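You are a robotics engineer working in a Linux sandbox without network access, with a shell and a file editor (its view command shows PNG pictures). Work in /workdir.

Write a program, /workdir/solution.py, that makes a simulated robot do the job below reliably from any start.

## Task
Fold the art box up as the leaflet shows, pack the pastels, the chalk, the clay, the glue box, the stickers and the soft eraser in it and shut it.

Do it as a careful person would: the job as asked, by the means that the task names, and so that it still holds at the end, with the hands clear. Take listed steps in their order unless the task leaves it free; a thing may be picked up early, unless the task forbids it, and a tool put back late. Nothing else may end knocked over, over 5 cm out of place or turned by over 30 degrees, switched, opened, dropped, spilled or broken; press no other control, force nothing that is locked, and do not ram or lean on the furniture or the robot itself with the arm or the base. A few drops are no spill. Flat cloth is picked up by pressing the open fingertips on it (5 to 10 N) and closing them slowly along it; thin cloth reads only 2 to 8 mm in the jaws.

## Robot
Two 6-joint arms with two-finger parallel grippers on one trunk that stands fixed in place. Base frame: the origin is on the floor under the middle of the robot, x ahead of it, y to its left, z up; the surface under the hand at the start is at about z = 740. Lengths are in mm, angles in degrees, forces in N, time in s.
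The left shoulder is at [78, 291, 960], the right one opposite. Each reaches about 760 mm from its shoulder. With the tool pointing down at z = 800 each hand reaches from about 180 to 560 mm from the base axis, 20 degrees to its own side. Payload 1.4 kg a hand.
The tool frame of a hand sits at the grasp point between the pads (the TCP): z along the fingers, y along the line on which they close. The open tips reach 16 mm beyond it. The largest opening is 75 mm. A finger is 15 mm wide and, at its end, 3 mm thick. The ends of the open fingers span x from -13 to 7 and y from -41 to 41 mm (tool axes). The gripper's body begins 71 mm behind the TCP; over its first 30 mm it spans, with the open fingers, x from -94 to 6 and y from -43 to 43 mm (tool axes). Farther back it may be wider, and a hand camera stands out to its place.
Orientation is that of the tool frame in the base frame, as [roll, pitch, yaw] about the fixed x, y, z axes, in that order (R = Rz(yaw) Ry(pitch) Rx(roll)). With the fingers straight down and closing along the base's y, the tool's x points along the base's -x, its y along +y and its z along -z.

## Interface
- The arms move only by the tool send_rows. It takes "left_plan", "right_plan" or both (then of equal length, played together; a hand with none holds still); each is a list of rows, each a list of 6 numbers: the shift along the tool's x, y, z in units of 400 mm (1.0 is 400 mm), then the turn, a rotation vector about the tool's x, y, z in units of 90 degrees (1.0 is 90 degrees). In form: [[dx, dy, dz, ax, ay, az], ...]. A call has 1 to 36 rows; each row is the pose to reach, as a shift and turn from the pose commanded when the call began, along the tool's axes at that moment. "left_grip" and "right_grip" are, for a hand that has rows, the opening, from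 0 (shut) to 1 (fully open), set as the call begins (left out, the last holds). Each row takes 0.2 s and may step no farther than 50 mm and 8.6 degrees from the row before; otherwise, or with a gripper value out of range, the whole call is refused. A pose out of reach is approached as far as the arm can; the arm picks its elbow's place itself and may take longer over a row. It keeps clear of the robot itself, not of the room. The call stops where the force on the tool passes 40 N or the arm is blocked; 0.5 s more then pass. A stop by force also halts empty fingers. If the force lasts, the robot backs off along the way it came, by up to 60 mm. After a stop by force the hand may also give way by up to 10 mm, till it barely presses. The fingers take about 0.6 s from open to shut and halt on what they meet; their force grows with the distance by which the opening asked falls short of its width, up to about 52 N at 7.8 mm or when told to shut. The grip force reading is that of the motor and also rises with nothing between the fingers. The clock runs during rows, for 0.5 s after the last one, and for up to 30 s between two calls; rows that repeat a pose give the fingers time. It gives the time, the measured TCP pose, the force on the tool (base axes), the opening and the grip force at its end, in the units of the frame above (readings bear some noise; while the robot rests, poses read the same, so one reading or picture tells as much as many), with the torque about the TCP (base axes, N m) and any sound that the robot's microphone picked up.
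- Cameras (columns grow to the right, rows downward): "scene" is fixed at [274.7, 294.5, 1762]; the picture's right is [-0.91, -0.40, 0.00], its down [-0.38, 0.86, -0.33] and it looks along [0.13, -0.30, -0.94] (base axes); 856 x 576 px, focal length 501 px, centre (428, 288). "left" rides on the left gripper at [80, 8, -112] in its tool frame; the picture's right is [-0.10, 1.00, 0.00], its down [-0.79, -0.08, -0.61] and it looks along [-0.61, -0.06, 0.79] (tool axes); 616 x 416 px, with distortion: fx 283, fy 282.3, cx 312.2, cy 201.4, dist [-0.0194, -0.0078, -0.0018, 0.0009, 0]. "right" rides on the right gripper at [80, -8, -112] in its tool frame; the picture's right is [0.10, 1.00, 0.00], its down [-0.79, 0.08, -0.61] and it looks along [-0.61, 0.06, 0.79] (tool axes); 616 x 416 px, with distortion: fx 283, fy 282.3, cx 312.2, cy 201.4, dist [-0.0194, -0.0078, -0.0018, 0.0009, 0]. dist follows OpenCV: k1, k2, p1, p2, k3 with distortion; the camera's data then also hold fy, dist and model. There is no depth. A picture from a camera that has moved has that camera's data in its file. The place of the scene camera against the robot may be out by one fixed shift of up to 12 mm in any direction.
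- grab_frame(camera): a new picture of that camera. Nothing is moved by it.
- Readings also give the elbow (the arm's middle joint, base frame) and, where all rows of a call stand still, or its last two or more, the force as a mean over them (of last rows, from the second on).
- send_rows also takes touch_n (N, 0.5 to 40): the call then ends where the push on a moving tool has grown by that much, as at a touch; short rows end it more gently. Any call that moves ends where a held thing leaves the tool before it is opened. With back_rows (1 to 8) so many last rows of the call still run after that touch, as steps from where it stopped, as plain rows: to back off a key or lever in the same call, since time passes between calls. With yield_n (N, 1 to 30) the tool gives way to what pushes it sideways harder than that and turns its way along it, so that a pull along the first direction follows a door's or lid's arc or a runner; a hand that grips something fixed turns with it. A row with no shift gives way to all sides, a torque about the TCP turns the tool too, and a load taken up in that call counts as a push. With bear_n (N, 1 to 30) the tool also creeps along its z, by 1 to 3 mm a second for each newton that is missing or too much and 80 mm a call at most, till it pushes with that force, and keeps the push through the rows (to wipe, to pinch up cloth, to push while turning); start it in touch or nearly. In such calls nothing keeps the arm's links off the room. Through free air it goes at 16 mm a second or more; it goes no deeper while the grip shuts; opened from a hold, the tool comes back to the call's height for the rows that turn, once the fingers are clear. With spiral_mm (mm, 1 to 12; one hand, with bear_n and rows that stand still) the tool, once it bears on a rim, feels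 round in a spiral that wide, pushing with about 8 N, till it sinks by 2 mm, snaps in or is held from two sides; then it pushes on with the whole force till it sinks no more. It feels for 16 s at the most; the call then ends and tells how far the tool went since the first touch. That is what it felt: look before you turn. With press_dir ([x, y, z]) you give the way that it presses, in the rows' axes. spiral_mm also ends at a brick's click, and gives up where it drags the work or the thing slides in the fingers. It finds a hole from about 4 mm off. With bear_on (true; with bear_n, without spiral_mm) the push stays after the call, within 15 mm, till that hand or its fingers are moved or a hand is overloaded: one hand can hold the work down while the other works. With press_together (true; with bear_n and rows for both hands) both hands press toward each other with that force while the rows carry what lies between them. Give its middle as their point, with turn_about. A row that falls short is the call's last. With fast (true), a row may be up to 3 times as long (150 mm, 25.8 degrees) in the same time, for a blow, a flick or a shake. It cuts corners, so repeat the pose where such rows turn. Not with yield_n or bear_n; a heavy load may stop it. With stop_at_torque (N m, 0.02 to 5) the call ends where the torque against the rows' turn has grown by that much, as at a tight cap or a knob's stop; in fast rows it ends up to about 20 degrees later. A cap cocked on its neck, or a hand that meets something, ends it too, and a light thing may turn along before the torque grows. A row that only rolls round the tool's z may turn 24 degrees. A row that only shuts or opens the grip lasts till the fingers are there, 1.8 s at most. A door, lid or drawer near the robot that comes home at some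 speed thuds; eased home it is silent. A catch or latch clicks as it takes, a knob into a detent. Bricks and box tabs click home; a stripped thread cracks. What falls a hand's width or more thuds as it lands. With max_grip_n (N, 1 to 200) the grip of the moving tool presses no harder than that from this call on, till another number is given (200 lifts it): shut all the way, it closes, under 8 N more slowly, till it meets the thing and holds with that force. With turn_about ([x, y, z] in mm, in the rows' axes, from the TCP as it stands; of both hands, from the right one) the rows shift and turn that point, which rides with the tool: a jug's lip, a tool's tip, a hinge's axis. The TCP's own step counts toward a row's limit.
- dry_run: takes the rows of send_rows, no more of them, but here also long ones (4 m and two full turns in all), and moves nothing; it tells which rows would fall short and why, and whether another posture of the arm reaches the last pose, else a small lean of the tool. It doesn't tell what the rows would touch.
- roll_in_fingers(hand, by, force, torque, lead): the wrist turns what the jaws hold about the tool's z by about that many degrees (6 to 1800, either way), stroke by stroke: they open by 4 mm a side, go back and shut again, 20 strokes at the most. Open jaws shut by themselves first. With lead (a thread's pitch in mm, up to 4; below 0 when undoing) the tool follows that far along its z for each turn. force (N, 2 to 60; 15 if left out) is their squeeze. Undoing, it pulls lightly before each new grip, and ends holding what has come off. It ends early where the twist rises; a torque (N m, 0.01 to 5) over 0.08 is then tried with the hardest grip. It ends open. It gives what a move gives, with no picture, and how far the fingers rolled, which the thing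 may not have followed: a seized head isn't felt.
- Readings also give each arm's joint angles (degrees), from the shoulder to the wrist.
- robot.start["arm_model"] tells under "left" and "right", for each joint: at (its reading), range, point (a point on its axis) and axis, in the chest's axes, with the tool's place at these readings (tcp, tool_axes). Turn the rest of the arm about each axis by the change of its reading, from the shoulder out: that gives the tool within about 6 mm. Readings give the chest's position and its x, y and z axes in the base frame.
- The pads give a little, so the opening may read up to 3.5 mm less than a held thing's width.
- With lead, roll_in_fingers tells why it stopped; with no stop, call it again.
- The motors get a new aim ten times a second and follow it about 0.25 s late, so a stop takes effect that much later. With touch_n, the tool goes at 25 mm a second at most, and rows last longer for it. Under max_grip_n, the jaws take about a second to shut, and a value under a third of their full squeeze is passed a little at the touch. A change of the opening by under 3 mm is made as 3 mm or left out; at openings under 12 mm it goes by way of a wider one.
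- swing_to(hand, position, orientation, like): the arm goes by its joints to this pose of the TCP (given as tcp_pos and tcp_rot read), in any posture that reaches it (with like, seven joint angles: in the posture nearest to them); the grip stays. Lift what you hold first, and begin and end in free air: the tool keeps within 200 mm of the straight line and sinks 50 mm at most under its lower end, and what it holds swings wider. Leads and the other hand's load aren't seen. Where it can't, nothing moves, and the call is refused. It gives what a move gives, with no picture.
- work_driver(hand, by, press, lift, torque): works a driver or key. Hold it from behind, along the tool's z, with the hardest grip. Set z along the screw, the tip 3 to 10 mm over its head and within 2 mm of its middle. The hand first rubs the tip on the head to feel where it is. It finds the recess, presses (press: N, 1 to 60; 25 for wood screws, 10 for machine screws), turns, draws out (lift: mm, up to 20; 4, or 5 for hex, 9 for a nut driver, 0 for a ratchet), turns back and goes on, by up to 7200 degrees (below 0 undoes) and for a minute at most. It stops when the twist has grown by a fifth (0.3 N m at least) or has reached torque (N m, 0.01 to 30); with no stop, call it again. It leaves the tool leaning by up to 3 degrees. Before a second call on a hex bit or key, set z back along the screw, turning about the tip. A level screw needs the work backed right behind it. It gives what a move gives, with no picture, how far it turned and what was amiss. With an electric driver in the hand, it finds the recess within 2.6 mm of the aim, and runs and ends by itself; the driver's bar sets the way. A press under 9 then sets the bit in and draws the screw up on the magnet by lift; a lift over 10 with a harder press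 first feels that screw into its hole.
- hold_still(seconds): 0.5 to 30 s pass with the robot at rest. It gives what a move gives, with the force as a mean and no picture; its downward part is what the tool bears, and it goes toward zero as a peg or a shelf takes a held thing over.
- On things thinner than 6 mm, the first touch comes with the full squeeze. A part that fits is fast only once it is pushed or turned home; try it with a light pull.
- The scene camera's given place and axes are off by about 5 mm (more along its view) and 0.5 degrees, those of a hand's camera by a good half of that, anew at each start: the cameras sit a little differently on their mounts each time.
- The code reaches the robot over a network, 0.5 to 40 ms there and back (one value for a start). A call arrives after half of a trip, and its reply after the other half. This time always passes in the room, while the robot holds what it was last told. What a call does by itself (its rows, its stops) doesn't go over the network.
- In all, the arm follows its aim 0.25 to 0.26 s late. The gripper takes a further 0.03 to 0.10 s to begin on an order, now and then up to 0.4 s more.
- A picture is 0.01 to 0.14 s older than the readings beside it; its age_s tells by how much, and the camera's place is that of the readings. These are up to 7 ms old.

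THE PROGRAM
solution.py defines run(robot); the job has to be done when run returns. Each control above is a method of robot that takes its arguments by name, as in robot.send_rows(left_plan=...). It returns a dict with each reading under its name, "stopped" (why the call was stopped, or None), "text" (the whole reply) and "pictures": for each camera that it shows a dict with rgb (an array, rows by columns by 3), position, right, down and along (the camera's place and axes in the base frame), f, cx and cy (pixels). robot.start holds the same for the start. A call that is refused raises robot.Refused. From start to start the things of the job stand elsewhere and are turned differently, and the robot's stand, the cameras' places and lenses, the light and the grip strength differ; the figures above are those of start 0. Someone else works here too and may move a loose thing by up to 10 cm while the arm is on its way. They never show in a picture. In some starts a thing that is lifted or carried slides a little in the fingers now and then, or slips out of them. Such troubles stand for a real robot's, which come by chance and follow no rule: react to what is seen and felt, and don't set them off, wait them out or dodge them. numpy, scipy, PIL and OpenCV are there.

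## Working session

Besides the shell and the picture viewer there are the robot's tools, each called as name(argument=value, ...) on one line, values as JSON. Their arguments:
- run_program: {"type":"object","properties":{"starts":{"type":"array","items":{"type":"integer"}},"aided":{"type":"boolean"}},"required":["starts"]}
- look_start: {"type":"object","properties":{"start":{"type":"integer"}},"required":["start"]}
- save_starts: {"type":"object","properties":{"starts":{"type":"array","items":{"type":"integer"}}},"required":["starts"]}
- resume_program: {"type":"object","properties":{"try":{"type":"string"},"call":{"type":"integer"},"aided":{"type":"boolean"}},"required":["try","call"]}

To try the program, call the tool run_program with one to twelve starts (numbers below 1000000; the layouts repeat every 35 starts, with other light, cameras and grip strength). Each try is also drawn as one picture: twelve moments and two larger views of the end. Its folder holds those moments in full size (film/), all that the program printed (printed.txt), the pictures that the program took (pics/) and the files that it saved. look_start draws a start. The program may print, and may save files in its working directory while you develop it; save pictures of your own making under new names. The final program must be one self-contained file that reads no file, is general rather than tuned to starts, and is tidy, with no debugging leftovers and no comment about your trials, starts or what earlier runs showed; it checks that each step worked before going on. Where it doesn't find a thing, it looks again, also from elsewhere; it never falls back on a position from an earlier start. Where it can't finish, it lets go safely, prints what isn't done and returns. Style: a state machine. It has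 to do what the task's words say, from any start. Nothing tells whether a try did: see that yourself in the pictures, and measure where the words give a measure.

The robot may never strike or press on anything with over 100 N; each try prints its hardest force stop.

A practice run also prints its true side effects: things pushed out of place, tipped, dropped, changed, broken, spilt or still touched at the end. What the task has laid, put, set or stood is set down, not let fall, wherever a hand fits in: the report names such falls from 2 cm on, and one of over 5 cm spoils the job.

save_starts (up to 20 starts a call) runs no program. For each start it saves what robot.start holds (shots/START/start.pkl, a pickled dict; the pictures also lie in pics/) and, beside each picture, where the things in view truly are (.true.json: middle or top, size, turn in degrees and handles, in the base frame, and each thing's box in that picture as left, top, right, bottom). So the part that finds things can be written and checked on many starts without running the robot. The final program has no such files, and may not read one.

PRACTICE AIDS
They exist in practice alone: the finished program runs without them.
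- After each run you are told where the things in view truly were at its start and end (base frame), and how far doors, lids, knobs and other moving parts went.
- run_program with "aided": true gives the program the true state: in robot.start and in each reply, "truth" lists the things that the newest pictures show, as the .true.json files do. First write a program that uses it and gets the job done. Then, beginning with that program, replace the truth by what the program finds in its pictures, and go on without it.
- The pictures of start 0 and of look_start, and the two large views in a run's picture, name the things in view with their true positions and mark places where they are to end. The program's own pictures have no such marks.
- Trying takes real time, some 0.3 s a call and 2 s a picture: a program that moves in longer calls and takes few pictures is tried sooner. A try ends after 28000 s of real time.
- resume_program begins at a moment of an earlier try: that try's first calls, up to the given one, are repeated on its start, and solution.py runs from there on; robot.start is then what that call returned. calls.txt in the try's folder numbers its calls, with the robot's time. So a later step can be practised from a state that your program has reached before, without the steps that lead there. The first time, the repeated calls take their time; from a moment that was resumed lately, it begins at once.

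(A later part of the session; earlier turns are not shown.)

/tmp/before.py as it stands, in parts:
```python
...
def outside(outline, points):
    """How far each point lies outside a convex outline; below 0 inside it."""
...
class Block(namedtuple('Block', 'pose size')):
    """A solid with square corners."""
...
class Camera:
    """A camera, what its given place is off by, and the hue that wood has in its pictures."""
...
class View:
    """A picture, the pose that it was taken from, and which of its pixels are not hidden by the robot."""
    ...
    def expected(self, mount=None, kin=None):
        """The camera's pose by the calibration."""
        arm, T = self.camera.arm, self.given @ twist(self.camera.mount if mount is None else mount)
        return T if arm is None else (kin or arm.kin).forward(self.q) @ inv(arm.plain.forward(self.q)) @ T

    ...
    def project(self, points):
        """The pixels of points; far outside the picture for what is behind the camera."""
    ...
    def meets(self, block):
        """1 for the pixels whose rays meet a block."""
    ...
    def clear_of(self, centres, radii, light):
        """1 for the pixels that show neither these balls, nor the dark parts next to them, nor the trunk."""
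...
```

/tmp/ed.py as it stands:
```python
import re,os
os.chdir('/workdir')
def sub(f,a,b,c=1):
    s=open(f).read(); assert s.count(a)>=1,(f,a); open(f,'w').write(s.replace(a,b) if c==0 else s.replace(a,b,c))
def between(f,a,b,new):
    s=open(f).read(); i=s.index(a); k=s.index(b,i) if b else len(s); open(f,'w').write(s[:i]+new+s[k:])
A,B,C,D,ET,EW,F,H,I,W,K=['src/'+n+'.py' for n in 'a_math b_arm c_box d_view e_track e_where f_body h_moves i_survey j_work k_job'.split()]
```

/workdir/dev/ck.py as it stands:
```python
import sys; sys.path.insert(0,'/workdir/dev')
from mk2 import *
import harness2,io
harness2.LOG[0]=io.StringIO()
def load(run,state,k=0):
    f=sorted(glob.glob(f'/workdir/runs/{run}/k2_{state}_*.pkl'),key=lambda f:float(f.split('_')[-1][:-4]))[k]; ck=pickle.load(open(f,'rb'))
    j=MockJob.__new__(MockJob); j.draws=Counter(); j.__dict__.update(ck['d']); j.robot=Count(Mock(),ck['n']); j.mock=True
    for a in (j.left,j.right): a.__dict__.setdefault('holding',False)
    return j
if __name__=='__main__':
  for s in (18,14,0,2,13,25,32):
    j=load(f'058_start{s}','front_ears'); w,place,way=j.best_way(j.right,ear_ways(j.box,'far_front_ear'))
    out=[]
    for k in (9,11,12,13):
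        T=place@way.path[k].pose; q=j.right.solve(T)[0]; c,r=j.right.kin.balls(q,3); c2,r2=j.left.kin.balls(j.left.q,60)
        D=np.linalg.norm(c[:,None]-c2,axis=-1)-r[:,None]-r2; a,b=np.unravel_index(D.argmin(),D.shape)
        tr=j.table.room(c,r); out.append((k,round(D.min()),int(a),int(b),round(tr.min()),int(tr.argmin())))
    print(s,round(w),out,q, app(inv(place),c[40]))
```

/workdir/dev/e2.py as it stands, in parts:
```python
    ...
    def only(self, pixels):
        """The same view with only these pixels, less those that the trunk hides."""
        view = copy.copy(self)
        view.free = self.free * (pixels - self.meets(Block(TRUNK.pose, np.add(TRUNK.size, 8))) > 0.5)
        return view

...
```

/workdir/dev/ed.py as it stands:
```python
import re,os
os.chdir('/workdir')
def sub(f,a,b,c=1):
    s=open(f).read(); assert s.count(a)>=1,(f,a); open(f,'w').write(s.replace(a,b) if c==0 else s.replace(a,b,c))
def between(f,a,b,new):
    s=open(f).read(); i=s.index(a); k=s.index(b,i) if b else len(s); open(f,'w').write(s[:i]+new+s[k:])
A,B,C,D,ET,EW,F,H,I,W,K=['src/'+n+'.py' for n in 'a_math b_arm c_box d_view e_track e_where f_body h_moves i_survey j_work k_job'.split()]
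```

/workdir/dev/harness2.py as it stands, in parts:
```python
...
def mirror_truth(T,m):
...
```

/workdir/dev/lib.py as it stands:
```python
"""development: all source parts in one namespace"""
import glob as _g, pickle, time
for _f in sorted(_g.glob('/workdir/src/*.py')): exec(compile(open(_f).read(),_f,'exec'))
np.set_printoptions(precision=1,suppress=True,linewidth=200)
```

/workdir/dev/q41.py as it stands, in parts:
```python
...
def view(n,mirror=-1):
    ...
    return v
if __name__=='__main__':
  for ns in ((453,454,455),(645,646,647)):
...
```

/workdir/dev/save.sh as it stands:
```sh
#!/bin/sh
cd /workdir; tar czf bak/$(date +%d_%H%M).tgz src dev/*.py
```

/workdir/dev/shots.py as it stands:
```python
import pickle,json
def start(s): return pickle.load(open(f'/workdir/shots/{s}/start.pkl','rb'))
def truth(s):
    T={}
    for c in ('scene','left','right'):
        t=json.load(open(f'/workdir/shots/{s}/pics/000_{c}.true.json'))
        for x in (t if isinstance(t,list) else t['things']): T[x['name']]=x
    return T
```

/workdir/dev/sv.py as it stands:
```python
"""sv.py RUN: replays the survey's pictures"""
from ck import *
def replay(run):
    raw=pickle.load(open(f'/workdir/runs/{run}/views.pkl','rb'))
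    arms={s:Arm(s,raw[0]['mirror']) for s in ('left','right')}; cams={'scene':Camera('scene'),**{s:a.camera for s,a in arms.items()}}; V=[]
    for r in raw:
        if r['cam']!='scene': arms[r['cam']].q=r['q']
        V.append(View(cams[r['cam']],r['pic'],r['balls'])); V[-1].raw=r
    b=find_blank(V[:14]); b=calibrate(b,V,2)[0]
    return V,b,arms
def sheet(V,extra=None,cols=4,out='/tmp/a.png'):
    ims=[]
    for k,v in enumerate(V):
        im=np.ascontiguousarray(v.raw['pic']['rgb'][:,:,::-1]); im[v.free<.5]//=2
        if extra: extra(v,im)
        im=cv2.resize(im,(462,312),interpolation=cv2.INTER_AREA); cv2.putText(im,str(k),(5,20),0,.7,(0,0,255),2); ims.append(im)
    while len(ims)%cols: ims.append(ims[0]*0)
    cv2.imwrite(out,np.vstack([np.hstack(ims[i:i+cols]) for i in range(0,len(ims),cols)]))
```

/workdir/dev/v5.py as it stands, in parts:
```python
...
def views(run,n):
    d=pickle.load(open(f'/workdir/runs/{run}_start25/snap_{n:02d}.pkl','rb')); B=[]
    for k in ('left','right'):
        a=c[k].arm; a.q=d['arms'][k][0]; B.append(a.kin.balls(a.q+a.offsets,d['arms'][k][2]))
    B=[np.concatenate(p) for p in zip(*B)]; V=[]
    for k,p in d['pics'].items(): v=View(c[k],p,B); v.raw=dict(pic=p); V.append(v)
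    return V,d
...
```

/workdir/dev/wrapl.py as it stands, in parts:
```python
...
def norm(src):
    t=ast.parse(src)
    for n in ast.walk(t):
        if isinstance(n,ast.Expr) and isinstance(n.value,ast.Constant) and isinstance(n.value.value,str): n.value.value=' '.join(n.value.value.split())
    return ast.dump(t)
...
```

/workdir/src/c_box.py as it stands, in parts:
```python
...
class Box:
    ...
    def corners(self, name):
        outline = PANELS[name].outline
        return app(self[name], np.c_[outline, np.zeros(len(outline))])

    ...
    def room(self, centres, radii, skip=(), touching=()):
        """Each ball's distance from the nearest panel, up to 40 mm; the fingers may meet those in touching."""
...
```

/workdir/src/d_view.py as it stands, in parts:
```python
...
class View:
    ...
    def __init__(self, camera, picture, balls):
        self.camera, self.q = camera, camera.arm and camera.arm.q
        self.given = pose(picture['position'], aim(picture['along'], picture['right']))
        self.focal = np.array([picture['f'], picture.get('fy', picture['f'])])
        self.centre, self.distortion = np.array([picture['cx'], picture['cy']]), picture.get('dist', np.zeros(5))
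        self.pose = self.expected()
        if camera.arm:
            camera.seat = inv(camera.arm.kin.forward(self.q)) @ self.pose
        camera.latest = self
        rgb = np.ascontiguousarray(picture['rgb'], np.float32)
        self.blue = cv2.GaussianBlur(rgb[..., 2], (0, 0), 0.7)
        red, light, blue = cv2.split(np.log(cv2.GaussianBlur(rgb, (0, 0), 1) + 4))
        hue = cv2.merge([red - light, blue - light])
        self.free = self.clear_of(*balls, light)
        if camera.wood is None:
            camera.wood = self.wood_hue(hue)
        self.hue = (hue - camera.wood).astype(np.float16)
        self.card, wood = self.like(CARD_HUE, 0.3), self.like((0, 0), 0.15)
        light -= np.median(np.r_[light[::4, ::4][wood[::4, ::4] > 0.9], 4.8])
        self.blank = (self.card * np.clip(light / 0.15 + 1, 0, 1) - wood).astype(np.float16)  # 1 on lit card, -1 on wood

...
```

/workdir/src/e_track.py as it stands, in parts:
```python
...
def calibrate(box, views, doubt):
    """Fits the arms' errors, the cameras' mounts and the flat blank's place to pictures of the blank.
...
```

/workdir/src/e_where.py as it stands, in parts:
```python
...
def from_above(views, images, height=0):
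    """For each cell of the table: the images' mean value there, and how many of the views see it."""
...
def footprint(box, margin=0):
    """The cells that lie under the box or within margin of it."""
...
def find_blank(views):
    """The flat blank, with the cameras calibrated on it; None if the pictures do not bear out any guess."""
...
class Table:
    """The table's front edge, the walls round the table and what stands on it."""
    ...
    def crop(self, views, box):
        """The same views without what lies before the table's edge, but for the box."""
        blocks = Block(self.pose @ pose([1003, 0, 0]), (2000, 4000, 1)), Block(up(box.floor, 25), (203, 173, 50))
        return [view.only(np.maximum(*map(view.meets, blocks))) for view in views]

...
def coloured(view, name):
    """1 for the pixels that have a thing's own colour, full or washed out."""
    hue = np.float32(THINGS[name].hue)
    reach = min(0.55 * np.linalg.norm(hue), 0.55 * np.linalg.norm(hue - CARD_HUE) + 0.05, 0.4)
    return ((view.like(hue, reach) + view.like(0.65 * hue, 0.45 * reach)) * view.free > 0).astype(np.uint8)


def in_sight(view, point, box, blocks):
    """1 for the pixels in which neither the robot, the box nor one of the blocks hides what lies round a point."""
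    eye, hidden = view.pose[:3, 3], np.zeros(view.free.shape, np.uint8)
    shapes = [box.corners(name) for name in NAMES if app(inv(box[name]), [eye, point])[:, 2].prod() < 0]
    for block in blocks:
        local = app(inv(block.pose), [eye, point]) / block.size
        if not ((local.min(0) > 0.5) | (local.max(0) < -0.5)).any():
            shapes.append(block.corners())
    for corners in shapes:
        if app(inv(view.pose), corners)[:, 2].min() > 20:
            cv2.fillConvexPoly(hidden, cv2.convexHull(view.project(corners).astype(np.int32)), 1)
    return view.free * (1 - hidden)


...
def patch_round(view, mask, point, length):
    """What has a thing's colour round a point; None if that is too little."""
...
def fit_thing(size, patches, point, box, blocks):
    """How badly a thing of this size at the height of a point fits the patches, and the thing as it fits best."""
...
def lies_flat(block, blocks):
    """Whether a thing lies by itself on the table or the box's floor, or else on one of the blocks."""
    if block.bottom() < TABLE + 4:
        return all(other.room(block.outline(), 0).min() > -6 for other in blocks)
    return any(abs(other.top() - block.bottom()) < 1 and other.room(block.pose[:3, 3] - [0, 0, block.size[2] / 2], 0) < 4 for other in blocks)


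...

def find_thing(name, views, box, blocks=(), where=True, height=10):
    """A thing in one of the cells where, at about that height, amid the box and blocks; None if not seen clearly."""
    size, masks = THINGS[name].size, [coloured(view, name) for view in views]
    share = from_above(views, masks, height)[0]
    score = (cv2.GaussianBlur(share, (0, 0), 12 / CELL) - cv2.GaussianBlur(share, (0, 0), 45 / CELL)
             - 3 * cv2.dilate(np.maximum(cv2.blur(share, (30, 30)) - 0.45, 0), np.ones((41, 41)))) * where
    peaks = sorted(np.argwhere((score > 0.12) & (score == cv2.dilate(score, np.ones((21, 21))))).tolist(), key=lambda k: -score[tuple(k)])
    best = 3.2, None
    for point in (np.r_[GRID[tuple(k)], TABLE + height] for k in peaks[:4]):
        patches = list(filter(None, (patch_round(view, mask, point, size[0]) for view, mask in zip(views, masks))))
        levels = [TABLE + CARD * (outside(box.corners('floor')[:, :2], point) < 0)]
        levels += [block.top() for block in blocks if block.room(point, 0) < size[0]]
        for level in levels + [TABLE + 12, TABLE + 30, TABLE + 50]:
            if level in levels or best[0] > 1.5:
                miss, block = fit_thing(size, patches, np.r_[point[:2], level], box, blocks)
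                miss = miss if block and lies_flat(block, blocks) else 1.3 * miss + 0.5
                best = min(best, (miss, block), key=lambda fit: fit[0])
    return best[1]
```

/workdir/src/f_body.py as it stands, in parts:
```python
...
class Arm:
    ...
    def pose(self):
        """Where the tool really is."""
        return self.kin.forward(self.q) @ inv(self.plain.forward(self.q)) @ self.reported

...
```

```bash
cd /workdir/dev; ls /tmp/sv 2>/dev/null | wc -l; mkdir -p /tmp/sv2; cat > sv2.py <<'EOF'
"""cached survey replays"""
from sv import *
import shots
def load(run):
    f=f'/tmp/sv2/{run}.pkl'
    raw=pickle.load(open(f'/workdir/runs/{run}/views.pkl','rb'))
    if not os.path.exists(f):
        arms={s:Arm(s,raw[0]['mirror']) for s in ('left','right')}; cams={'scene':Camera('scene'),**{s:a.camera for s,a in arms.items()}}; V=[]
        for r in raw:
            if r['cam']!='scene': arms[r['cam']].q=r['q']
            V.append(View(cams[r['cam']],r['pic'],r['balls']))
        b=find_blank(V[:14]); table=Table(V[:14],b,[])
        for v in V[14:]: v.pose=v.expected()
        b=calibrate(b,V[:24],2)[0]
        for v in V[24:]: v.pose=v.expected()
        pickle.dump(dict(box=b,table=table,poses=[v.pose for v in V],woods={k:c.wood for k,c in cams.items()}),open(f,'wb'))
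    d=pickle.load(open(f,'rb'))
    arms={s:Arm(s,raw[0]['mirror']) for s in ('left','right')}; cams={'scene':Camera('scene'),**{s:a.camera for s,a in arms.items()}}; V=[]
    for k,c in cams.items(): c.wood=d['woods'][k]
    for r,T in zip(raw,d['poses']):
        if r['cam']!='scene': arms[r['cam']].q=r['q']
        V.append(View(cams[r['cam']],r['pic'],r['balls'])); V[-1].raw=r; V[-1].pose=T
    T={t['name']:t for t in mirror_truth(list(shots.truth(int(run.split('start')[1])%35).values()),raw[0]['mirror'])}
    return V,d['box'],d['table'],T
RUNS=sorted(f.split('/')[3] for f in glob.glob('/workdir/runs/*/views.pkl') if int(f.split('/')[3][:3])>=60)
if __name__=='__main__':
    for run in RUNS[::-1]:
        if not os.path.exists(f'/tmp/sv2/{run}.pkl'):
            try: load(run)
            except Exception as e: print(run,repr(e),flush=True)
EOF
python3 -c "
from sv2 import *
print(len(RUNS)); V,b,t,T=load('105_start3504'); print(len(V))"; (OMP_NUM_THREADS=1 nohup python3 sv2.py > /tmp/sv2.log 2>&1 &) ; cat > q44.py <<'EOF'
from sv2 import *
import lib
def debug(name,views,box,where,c,height=10):
    size, masks = THINGS[name].size, [coloured(view, name) for view in views]
    share = from_above(views, masks, height)[0]
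    pen=3 * cv2.dilate(np.maximum(cv2.blur(share, (30, 30)) - 0.45, 0), np.ones((41, 41)))
    score = (cv2.GaussianBlur(share, (0, 0), 12 / CELL) - cv2.GaussianBlur(share, (0, 0), 45 / CELL) - pen) * where
    k=tuple(np.round((np.array(c[:2])-GRID[0,0])/CELL).astype(int))
    print(name,'at truth: share',share[k],'score',score[k],'pen',pen[k],'where',where[k])
    peaks = sorted(np.argwhere((score > 0.12) & (score == cv2.dilate(score, np.ones((21, 21))))).tolist(), key=lambda k: -score[tuple(k)])
    for kk in peaks[:4]:
        point=np.r_[GRID[tuple(kk)], TABLE + height]
        patches = list(filter(None, (patch_round(view, mask, point, size[0]) for view, mask in zip(views, masks))))
        for level in (TABLE,TABLE+12,TABLE+30,TABLE+50):
            miss, block = fit_thing(size, patches, np.r_[point[:2], level], box, [])
            print('  ',point,round(float(score[tuple(kk)]),2),len(patches),level-TABLE,round(miss,2),block and (block.pose[:3,3].round(),block.size))
    return share,masks
if __name__=='__main__':
    V,b,t,T=load(sys.argv[1]); n=int(sys.argv[3]); C=t.crop(V[:n],b); name=sys.argv[2]
    share,masks=debug(name,C,b,t.top()&~footprint(b),T[name]['centre'])
    for v,m in zip(V,masks): v.m=m
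    def ex(v,im):
        im[v.m>0]=(255,0,255); u=v.project(np.array(T[name]['centre'],float)); cv2.circle(im,tuple(np.clip(u,-999,1999).astype(int).tolist()),25,(0,255,0),2)
    for v,c in zip(V,C): v.free=c.free
    sheet([v for v in V[:n] if (abs(v.project(np.array(T[name]['centre'],float))-v.centre)<v.centre).all() or v.m.sum()>300][:16],ex)
EOF
python3 q44.py 105_start3504 clay 24; python3 q44.py 105_start3504 'glue box' 24;  python3 q44.py 105_start3504 clay 24 >/dev/null
```

```text
28
84
40
clay at truth: share 0.621966 score 0.36959112 pen 0.0 where True
   [516.   4. 750.] 0.42 10 0.0 inf None
   [516.   4. 750.] 0.42 10 12.0 inf None
   [516.   4. 750.] 0.42 10 30.0 inf None
   [516.   4. 750.] 0.42 10 50.0 inf None
glue box at truth: share 0.0 score -0.008177944 pen 0.0 where True
   [896. 364. 750.] 0.71 1 0.0 2.57 (array([894., 354., 776.]), (40, 20, 72))
   [896. 364. 750.] 0.71 1 12.0 2.55 (array([863., 321., 788.]), (40, 20, 72))
   [896. 364. 750.] 0.71 1 30.0 3.32 (array([931., 391., 780.]), (72, 40, 20))
   [896. 364. 750.] 0.71 1 50.0 3.31 (array([757., 211., 826.]), (40, 20, 72))
   [ 116. -472.  750.] 0.15 0 0.0 inf None
   [ 116. -472.  750.] 0.15 0 12.0 inf None
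   [ 116. -472.  750.] 0.15 0 30.0 inf None
   [ 116. -472.  750.] 0.15 0 50.0 inf None
```

View /tmp/a.png

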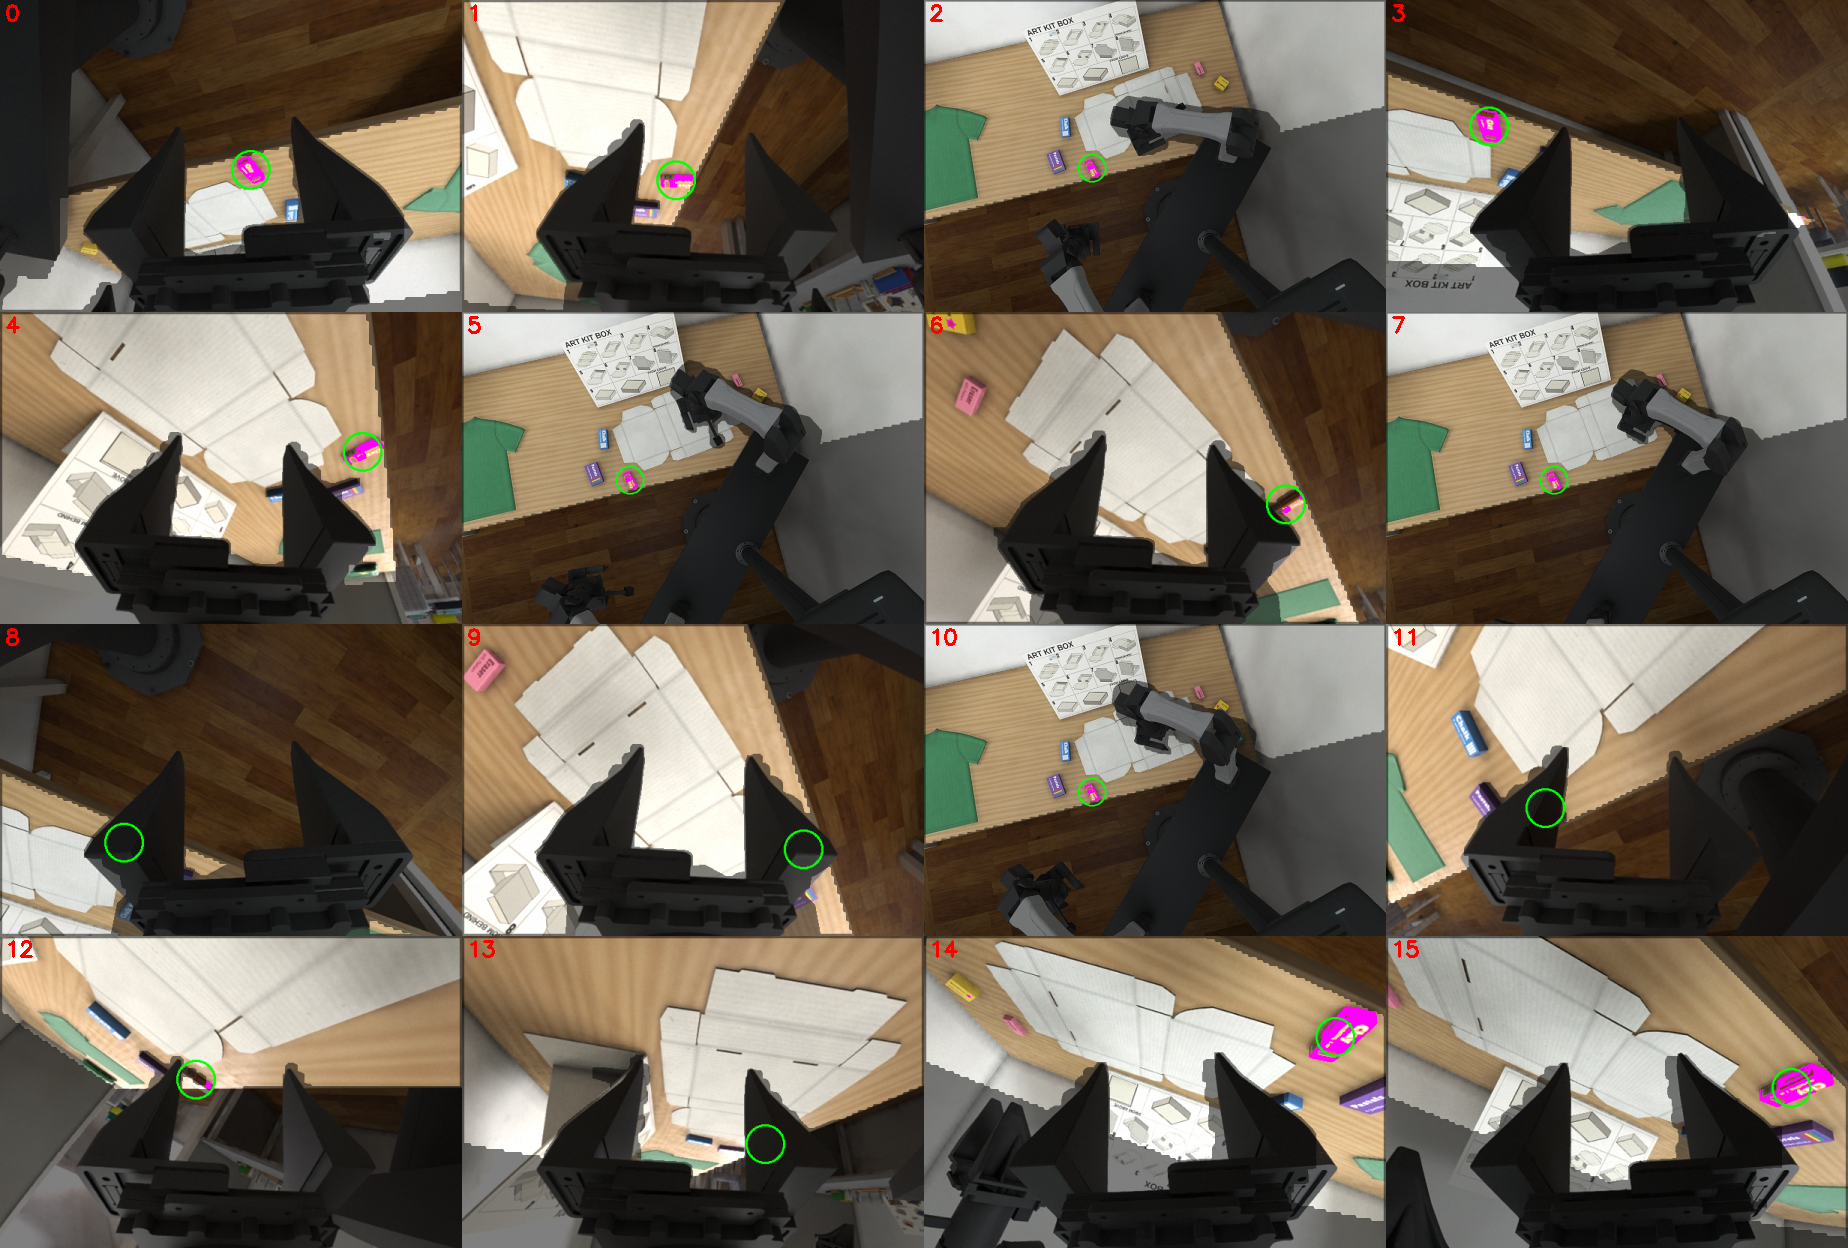

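```bash
cd /workdir; sh dev/save.sh >/dev/null; cat dev/lib.py | head -20; cat dev/th.py; grep -n "def stretch" -A5 src/*.py; grep -n "in_sight\|\.only(\|face_thing" src/*.py; ls /tmp/sv2 | wc -l; cat /tmp/sv2.log; grep -H PRINT runs/105_start350[78]/log.txt; grep -A200 "== lower_lid" runs/105_start3507/log.txt | grep -v "^  " | cut -c1-150
```

```text
"""development: all source parts in one namespace"""
import glob as _g, pickle, time
for _f in sorted(_g.glob('/workdir/src/*.py')): exec(compile(open(_f).read(),_f,'exec'))
np.set_printoptions(precision=1,suppress=True,linewidth=200)
"""th.py RUN/thing_N ...: the pictures of a search for a thing, with its colour mask"""
from ck import *
def views(f):
    d=pickle.load(open(f'/workdir/runs/{f}.pkl','rb')); V=[]
    arms={s:Arm(s,d['raw'][0]['mirror']) for s in ('left','right')}; cams={'scene':Camera('scene'),**{s:a.camera for s,a in arms.items()}}
    for r,T,w in zip(d['raw'],d['poses'],d['wood']):
        if r['cam']!='scene': arms[r['cam']].q=r['q']
        cams[r['cam']].wood=w; v=View(cams[r['cam']],r['pic'],r['balls']); v.pose=T; v.raw=r; V.append(v)
    return d,V
def crop(v,im,p,half=130,size=400):
    u=v.project(p); k=v.focal[0]/np.linalg.norm(p-v.pose[:3,3])*half*2/size
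    return cv2.warpAffine(im,np.array([[1/k,0,size/2-u[0]/k],[0,1/k,size/2-u[1]/k]]),(size,size),flags=cv2.INTER_CUBIC)
if __name__=='__main__':
    rows=[]
    for f in sys.argv[1:]:
        d,V=views(f); t={t['name']:t for v in V for t in v.raw['truth']}[d['name']]; row=[]; print(f,d['name'],len(V),t)
        for v in V[:2]:
            im=np.ascontiguousarray(v.raw['pic']['rgb'][:,:,::-1]); m=coloured(v,d['name']); im2=im//3; im2[m>0]=255; im2[v.free<.5]//=2
            row+=[crop(v,i,np.array(t['centre'])) for i in (im,im2)]
        rows.append(np.hstack(row))
    cv2.imwrite('/tmp/a.png',np.vstack(rows))
src/h_moves.py:312:def stretch(arm, points):
src/h_moves.py-313-    """How much nearer to an arm's shoulder or farther from it points lie than is best for it."""
src/h_moves.py-314-    return np.abs(np.linalg.norm((points - arm.kin.base)[..., :2], axis=-1) - 420)
src/h_moves.py-315-
src/h_moves.py-316-
src/h_moves.py-317-def pokes(arm, points, pitch, spin, turn):
src/e_where.py:75:        wood, seen = from_above([view.only(1) for view in views], (view.like((0, 0), 0.15) for view in views))
src/e_where.py:117:        return [view.only(np.maximum(*map(view.meets, blocks))) for view in views]
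src/e_where.py:137:def in_sight(view, point, box, blocks):
src/e_where.py:171:        sight = cv2.erode(in_sight(view, point + [0, 0, size[2] / 2], box, blocks), np.ones((int(2 * scale) * 2 + 7,) * 2))
src/i_survey.py:132:    def face_thing(self, arm, name, shun=()):
src/i_survey.py:138:            sight = in_sight(view, block.pose[:3, 3], self.box, self.things(but=name))
src/i_survey.py:188:                    self.face_thing(arm, name, [view for view in views if view.camera is arm.camera])
4
runs/105_start3507/log.txt:PRINT lower_lid: a pose is out of reach of the left arm
runs/105_start3507/log.txt:PRINT The box is folded up, packed and shut.
runs/105_start3508/log.txt:PRINT The box is folded up, packed and shut.
== lower_lid at call 646, 1123 s, cpu 0.2
SNAP 38 back 0.82 [ 425. -155.] -6 err [-1.3 -1.8  0.1] tilt 0 back=-0? nw=92/88
== raise_lid at call 660, 1155 s, cpu 0.5
plan 12
SNAP 39 back 0.76 [ 426. -156.] -6 err [-1.6 -1.9  0.2] tilt 0 back=27? flap=0/24
== fold_wings at call 672, 1178 s, cpu 0.7
== fold_flap at call 672, 1178 s, cpu 0.0
plan 8 (array([ 445., -105.]), -14)
SNAP 40 back 0.77 [ 444. -110.] -14 err [-1.  -0.4 -0.1] tilt 0 back=27
SNAP 41 back flap 0.80 [ 445. -113.] -14 err [-1.7 -0.5  0. ] tilt 0 back=21? flap=76?
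== set_box at call 689, 1202 s, cpu 2.5
== lower_lid at call 689, 1202 s, cpu 0.0
== check_lid at call 689, 1202 s, cpu 0.0
SNAP 42 back lid 0.83 [ 445. -113.] -14 err [-1.6 -1.1  0. ] tilt 0 back=21? lid=0
SNAP 43 back lid flap near_wing far_wing 0.85 [ 445. -113.] -14 err [-1.5 -1.3  0.2] tilt 0 back=20 lid=1 flap=76 fw=88 nw=93/88
== fold_wings at call 700, 1214 s, cpu 2.6
== fold_flap at call 700, 1214 s, cpu 0.0
plan 10
SNAP 44 back flap 0.82 [ 448. -114.] -14 err [-1.4 -0.3  0.2] tilt 0 back=20? flap=77? nw=93/88
== set_box at call 712, 1232 s, cpu 1.2
== lower_lid at call 712, 1232 s, cpu 0.0
SNAP 45 back 0.82 [ 450. -115.] -14 err [ 0.5 -0.6  0.2] tilt 0 back=19? nw=93/88
plan 5 (array([ 420., -130.]), 2)
SNAP 46 back 0.84 [ 450. -114.] -14 err [-0.1  0.3  0.4] tilt 0 back=20
PRINT lower_lid: a pose is out of reach of the left arm
== recover at call 722, 1241 s, cpu 1.2
SNAP 47 back lid flap near_wing far_wing 0.86 [ 448. -115.] -14 err [-1.  -1.2  0.3] tilt 0 back=20? lid=-1 flap=79/76 fw=89? nw=94/88
SNAP 48 back lid flap near_wing far_wing 0.85 [ 449. -115.] -14 err [-0.4 -1.6  0.1] tilt 0 back=19 lid=0 flap=79/76 fw=87 nw=97/88
== fold_wings at call 734, 1252 s, cpu 1.9
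== fold_flap at call 740, 1258 s, cpu 0.0
plan 10
SNAP 49 back flap 0.81 [ 448. -115.] -14 err [-1.7 -0.4  0.1] tilt 0 inner=87/91 back=20 flap=77? nw=94/87
== set_box at call 749, 1273 s, cpu 1.2
== lower_lid at call 749, 1273 s, cpu 0.0
SNAP 50 back 0.79 [ 449. -116.] -14 err [ 0.1 -1.1 -0.1] tilt 0 inner=87/91 back=19? nw=94/87
plan 6 (array([ 445., -105.]), 10)
SNAP 51 back 0.85 [ 445. -107.] 9 err [-0.3  1.9  0.1] tilt 0 inner=87/91 back=20
SNAP 52 back lid 0.71 [ 445. -110.] 9 err [-1.  -0.1 -0. ] tilt 0 inner=87/91 back=91 lid=61 nw=94/88
== tuck_flap at call 769, 1305 s, cpu 1.3
SNAP 53 lid 0.80 [ 445. -111.] 8 err [-1.4  2.  -0.2] tilt 0 inner=87/91 lid=80/84 flap=100/105 nw=94/88
== press_lid at call 774, 1311 s, cpu 0.5
== check_lid at call 781, 1328 s, cpu 0.0
SNAP 54 back lid 0.88 [ 447. -114.] 9 err [-0.1 -0.8  0. ] tilt 0 inner=87/91 back=88 lid=92 flap=90/86 nw=94/88
PRINT The box is folded up, packed and shut.
== None at call 787, 1337 s, cpu 1.4
```

```bash
cd /workdir/dev; cat > /tmp/e.py <<'EOF'
from ed import *
sub(D,"self.free = self.clear_of(*balls, light)","self.free = self.unhidden = self.clear_of(*balls, light)")
sub(D,"""        view.free = self.free * (pixels - self.meets(Block(TRUNK.pose, np.add(TRUNK.size, 8))) > 0.5)
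""","""        view.unhidden = self.free * (self.meets(Block(TRUNK.pose, np.add(TRUNK.size, 8))) < 0.5)
        view.free = view.unhidden * (pixels > 0.5)
""")
sub(EW,"    return view.free * (1 - hidden)","    return view.unhidden * (1 - hidden)")
sub(EW,"""np.ones((int(2 * scale) * 2 + 7,) * 2))
""","""np.ones((int(2 * scale) * 2 + 7,) * 2))
        sight *= cv2.erode(view.free, np.ones((3, 3)))
""")
between(EW,"def find_thing(",None,'''def colour_spots(views, masks, where, height):
    """The points in the cells where that are amid a small patch of the masks, with how many views see each."""
    share, seen = from_above(views, masks, height)
    score = (cv2.GaussianBlur(share, (0, 0), 12 / CELL) - cv2.GaussianBlur(share, (0, 0), 45 / CELL)
             - 3 * cv2.dilate(np.maximum(cv2.blur(share, (30, 30)) - 0.45, 0), np.ones((41, 41)))) * where
    peaks = map(tuple, np.argwhere((score > 0.12) & (score == cv2.dilate(score, np.ones((21, 21))))))
    return [(np.r_[GRID[k], TABLE + height], seen[k]) for k in sorted(peaks, key=lambda k: -score[k])[:4]]


def find_thing(name, views, box, blocks=(), where=True, height=10):
    """A thing in one of the cells where, at about that height, amid the box and blocks; None if not seen clearly."""
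    size, masks, best = THINGS[name].size, [coloured(view, name) for view in views], (3.2, None)
    for point, seen in colour_spots(views, masks, where, height):
        patches = list(filter(None, (patch_round(view, mask, point, size[0]) for view, mask in zip(views, masks))))
        levels = [TABLE + CARD * (outside(box.corners('floor')[:, :2], point) < 0)]
        levels += [block.top() for block in blocks if block.room(point, 0) < size[0]]
        for level in levels + [TABLE + 12, TABLE + 30, TABLE + 50]:
            if level in levels or best[0] > 1.5:
                miss, block = fit_thing(size, patches, np.r_[point[:2], level], box, blocks)
                miss = miss if block and lies_flat(block, blocks) else 1.3 * miss + 0.5
                STATS.append((miss, block, len(patches), seen))
                best = min(best, (miss, block), key=lambda fit: fit[0])
    return best[1]
STATS = []
''')
EOF
PYTHONPATH=. python3 /tmp/e.py; cat > q45.py <<'EOF'
"""thing finder on all cached surveys"""
from sv2 import *
import multiprocessing,lib
def one(run):
    V,b,t,T=load(run); out=[]; where=t.top()&~footprint(b)
    for n in sorted({24,len(V)}):
        C=t.crop(V[:n],b)
        for name in THINGS:
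            S=find_thing.__globals__.get('STATS',[]); S.clear(); k=find_thing(name,C,b,[],where)
            if name not in T: continue
            c=np.array(T[name]['centre'])
            good=k is not None and np.linalg.norm(k.pose[:2,3]-c[:2])<14 and k.size==THINGS[name].size
            st=[(round(m,2),p,round(float(s),1),bool(np.linalg.norm(bl.pose[:2,3]-c[:2])<25),bl is k) for m,bl,p,s in S if bl is not None and m<3.2]
            out.append((run,n,len(V),name,'ok' if good else 'none' if k is None else 'BAD',k and ((k.pose[:3,3]-c).round().tolist(),k.size),st))
    return out
if __name__=='__main__':
    runs=sys.argv[1:] or sorted(f[9:-4] for f in glob.glob('/tmp/sv2/*.pkl')); R=[]
    with multiprocessing.Pool(2) as p:
        for out in p.imap(one,runs):
            R+=out
            for r in out:
                if r[4]!='ok' or len(runs)<3: print(*r,flush=True)
    pickle.dump(R,open('/tmp/q45.pkl','wb')); print(Counter(r[4] for r in R))
EOF
python3 q45.py 105_start3504; ls /tmp/sv2 | wc -l
```

```text
105_start3504 24 40 pastels ok ([2.0, 1.0, 0.0], (92, 54, 17)) [(np.float64(1.53), 13, 9.1, True, True)]
105_start3504 24 40 glue box BAD ([806.0, 866.0, 26.0], (40, 20, 72)) [(np.float64(2.57), 1, 6.3, False, True)]
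105_start3504 24 40 stickers ok ([0.0, 3.0, 0.0], (50, 50, 20)) [(np.float64(1.12), 11, 8.7, True, True)]
105_start3504 24 40 chalk ok ([2.0, 2.0, 0.0], (85, 36, 21)) [(np.float64(1.94), 14, 9.9, True, True)]
105_start3504 24 40 clay ok ([0.0, 3.0, 0.0], (75, 30, 18)) [(np.float64(1.61), 10, 10.8, True, True)]
105_start3504 24 40 soft eraser ok ([-1.0, 1.0, 0.0], (60, 26, 16)) [(np.float64(1.18), 12, 9.6, True, True)]
105_start3504 40 40 pastels ok ([2.0, 1.0, 0.0], (92, 54, 17)) [(np.float64(1.36), 19, 15.1, True, True)]
105_start3504 40 40 glue box ok ([-0.0, 2.0, 0.0], (72, 40, 20)) [(np.float64(2.57), 1, 13.3, False, False), (np.float64(1.02), 6, 5.9, True, True)]
105_start3504 40 40 stickers ok ([-0.0, 2.0, 0.0], (50, 50, 20)) [(np.float64(1.04), 17, 10.7, True, True)]
105_start3504 40 40 chalk ok ([2.0, 2.0, 0.0], (85, 36, 21)) [(np.float64(1.82), 20, 15.9, True, True)]
105_start3504 40 40 clay ok ([0.0, 2.0, 0.0], (75, 30, 18)) [(np.float64(1.65), 16, 16.8, True, True)]
105_start3504 40 40 soft eraser ok ([-1.0, 1.0, 0.0], (60, 26, 16)) [(np.float64(1.17), 17, 14.4, True, True), (np.float64(3.04), 11, 15.2, False, False)]
Counter({'ok': 11, 'BAD': 1})
6
```

```bash
cd /workdir/dev; ls -la /tmp/sv2; ps aux --sort=-%cpu | head -5 | cut -c1-150; free -m
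```

```text
total 2264
drwxr-xr-x 2 agent agent   4096 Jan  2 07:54 .
drwxrwxrwt 9 root  root    4096 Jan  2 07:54 ..
-rw-r--r-- 1 agent agent 382223 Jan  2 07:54 087_start2445.pkl
-rw-r--r-- 1 agent agent 382223 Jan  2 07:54 087_start2448.pkl
-rw-r--r-- 1 agent agent 382223 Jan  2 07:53 096_start3018.pkl
-rw-r--r-- 1 agent agent 384859 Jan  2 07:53 105_start3504.pkl
-rw-r--r-- 1 agent agent 384539 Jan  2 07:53 105_start3507.pkl
-rw-r--r-- 1 agent agent 382223 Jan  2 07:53 105_start3508.pkl
USER       PID %CPU %MEM    VSZ   RSS TTY      STAT START   TIME COMMAND
root         1  0.5  0.3  67148 14304 ?        S<Ll Jan01   5:02 /process_api --firecracker-init --addr 0.0.0.0:2024 --max-ws-buffer-size 32768 --bloc
root       407  0.3  0.0      0     0 ?        I    Jan01   3:09 [kdamond.0]
               total        used        free      shared  buff/cache   available
Mem:            3984         768        2429          13        1060        3216
Swap:              0           0           0
```

```bash
cd /workdir/dev; OMP_NUM_THREADS=1 timeout 560 python3 -c "
from sv2 import *
for run in RUNS:
    if not os.path.exists(f'/tmp/sv2/{run}.pkl'):
        try: load(run)
        except Exception as e: print(run,repr(e),flush=True)
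"; ls /tmp/sv2 | wc -l; cat /tmp/sv2.log
```

```text
70
```

```bash
cd /workdir/dev; sleep 200; ls /tmp/sv2 | wc -l; OMP_NUM_THREADS=1 python3 q45.py 2>&1 | sed 's/np.float64//g' | cut -c1-250
```

```text
83
069_start3 24 36 clay none None []
069_start4 24 36 glue box none None []
069_start4 36 36 glue box none None []
069_start7 24 36 stickers none None []
069_start7 36 36 stickers none None []
070_start4 24 38 glue box none None []
070_start7 24 38 stickers none None []
073_start4 24 38 glue box none None []
075_start2104 24 38 glue box none None []
075_start2107 24 38 stickers none None []
078_start2209 24 38 glue box none None []
078_start2212 24 38 stickers none None []
078_start2244 24 38 glue box none None []
078_start2247 24 38 stickers none None []
081_start2323 24 36 clay none None []
105_start3504 24 40 glue box BAD ([806.0, 866.0, 26.0], (40, 20, 72)) [((2.57), 1, 6.3, False, True)]
105_start3507 24 38 stickers none None []
Counter({'ok': 571, 'none': 16, 'BAD': 1})
```

```bash
cd /workdir/dev; python3 - <<'EOF'
import pickle,numpy as np
R=pickle.load(open('/tmp/q45.pkl','rb'))
t=[(s[0],s[1]/s[2],s[1],r[0],r[1],r[3]) for r in R for s in r[6] if s[3] and s[4]]
print('true miss',np.percentile([x[0] for x in t],[50,90,99,100]),'ratio',np.percentile([x[1] for x in t],[0,1,5,50]).round(2))
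for x in sorted(t,key=lambda x:-x[0])[:8]: print(x)
for x in sorted(t,key=lambda x:x[1])[:5]: print(x)
print('false')
for r in R:
    for s in r[6]:
        if not s[3]: print(r[0],r[1],r[3],*s)
EOF
python3 q44.py 069_start3 clay 24;python3 q44.py 081_start2323 clay 24
```

```text
true miss [1.38 1.83 2.27 2.51] ratio [0.74 0.74 1.   1.21]
(np.float64(2.51), 1.4285714285714286, 10, '081_start2312', 24, 'clay')
(np.float64(2.41), 1.2820512820512822, 10, '069_start2', 24, 'clay')
(np.float64(2.39), 1.2337662337662338, 19, '081_start2323', 36, 'clay')
(np.float64(2.37), 1.188118811881188, 12, '062_start30', 24, 'clay')
(np.float64(2.32), 1.1904761904761905, 10, '081_start2344', 24, 'chalk')
(np.float64(2.27), 1.3953488372093024, 12, '062_start16', 24, 'clay')
(np.float64(2.27), 1.129032258064516, 14, '069_start13', 24, 'clay')
(np.float64(2.25), 1.2121212121212122, 8, '060_start0', 24, 'clay')
(np.float64(0.93), 0.7407407407407407, 2, '070_start4', 38, 'glue box')
(np.float64(0.6), 0.7407407407407407, 2, '070_start7', 38, 'stickers')
(np.float64(0.97), 0.7407407407407407, 2, '073_start4', 38, 'glue box')
(np.float64(0.71), 0.7407407407407407, 2, '075_start2107', 38, 'stickers')
(np.float64(0.98), 0.7407407407407407, 2, '078_start2212', 38, 'stickers')
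false
062_start8 24 soft eraser 1.6 2 12.3 False False
062_start8 24 soft eraser 2.73 5 15.0 False False
069_start17 24 soft eraser 2.41 1 7.5 False False
069_start4 24 soft eraser 2.4 3 8.3 False False
069_start4 36 soft eraser 3.09 11 14.3 False False
069_start7 24 soft eraser 2.74 8 13.3 False False
069_start7 36 soft eraser 3.03 11 19.3 False False
069_start8 24 soft eraser 1.7 3 11.3 False False
070_start7 24 soft eraser 2.68 7 13.3 False False
070_start7 24 soft eraser 3.08 3 9.8 False False
070_start7 38 soft eraser 3.02 10 19.3 False False
070_start7 38 soft eraser 3.08 3 16.5 False False
073_start4 24 soft eraser 3.18 4 8.3 False False
075_start2104 38 soft eraser 3.08 11 14.3 False False
075_start2107 24 soft eraser 2.98 6 14.7 False False
075_start2107 38 soft eraser 2.97 6 21.2 False False
075_start2120 24 soft eraser 1.68 1 9.9 False False
078_start2212 24 soft eraser 3.03 11 13.3 False False
078_start2212 38 soft eraser 3.0 13 19.3 False False
078_start2247 24 soft eraser 3.13 5 13.3 False False
078_start2247 38 soft eraser 3.13 5 19.3 False False
081_start2318 24 soft eraser 1.48 1 13.1 False False
087_start2438 24 soft eraser 3.01 2 4.3 False False
096_start3018 24 soft eraser 2.47 3 12.3 False False
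105_start3504 24 glue box 2.57 1 6.3 False True
105_start3504 40 glue box 2.57 1 13.3 False False
105_start3504 40 soft eraser 3.04 11 15.2 False False
105_start3507 24 soft eraser 2.81 5 14.2 False False
105_start3507 38 soft eraser 2.81 5 20.2 False False
105_start3508 24 soft eraser 3.04 4 12.1 False False
clay at truth: share 0.7606392 score 0.38854665 pen 0.0 where True
   [516. 384. 750.] 0.41 9 0.0 4.62 (array([522., 373., 755.]), (75, 18, 30))
   [516. 384. 750.] 0.41 9 12.0 2.7 (array([519., 371., 761.]), (75, 30, 18))
   [516. 384. 750.] 0.41 9 30.0 3.81 (array([510., 366., 779.]), (75, 30, 18))
   [516. 384. 750.] 0.41 9 50.0 4.42 (array([500., 360., 799.]), (75, 30, 18))
clay at truth: share 0.7951476 score 0.42537203 pen 0.0 where True
   [600. 220. 750.] 0.47 12 0.0 3.74 (array([624., 231., 749.]), (75, 30, 18))
   [600. 220. 750.] 0.47 12 12.0 3.84 (array([611., 218., 761.]), (75, 30, 18))
   [600. 220. 750.] 0.47 12 30.0 4.49 (array([590., 199., 779.]), (75, 30, 18))
   [600. 220. 750.] 0.47 12 50.0 5.37 (array([578., 195., 799.]), (75, 30, 18))
```

```bash
cd /workdir/dev; cat > q46.py <<'EOF'
from sv2 import *
from th import crop
rows=[]
for run in sys.argv[2:]:
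    V,b,t,T=load(run); C=t.crop(V[:24],b); name=sys.argv[1]; c=np.array(T[name]['centre'],float); ims=[]
    blk=Block(pose(c,Rz(T[name]['yaw'])),THINGS[name].size)
    for v in C:
        m=coloured(v,name); p=patch_round(v,m,c,75)
        if p is None: continue
        im=np.ascontiguousarray(v.raw['pic']['rgb'][:,:,::-1]); 
        for q in p.rim: im[q[1],q[0]]=(255,0,255)
        im=crop(v,im,c,90,200); cv2.putText(im,v.camera.name[0],(4,16),0,.6,(0,0,255),2); ims.append(im)
    ims=(ims+[ims[0]*0]*16)[:16]; rows+=[np.hstack(ims[:8]),np.hstack(ims[8:])]
cv2.imwrite('/tmp/a.png',np.vstack(rows))
EOF
python3 q46.py clay 069_start3 081_start2323 081_start2312
```

```text
(no output)
```

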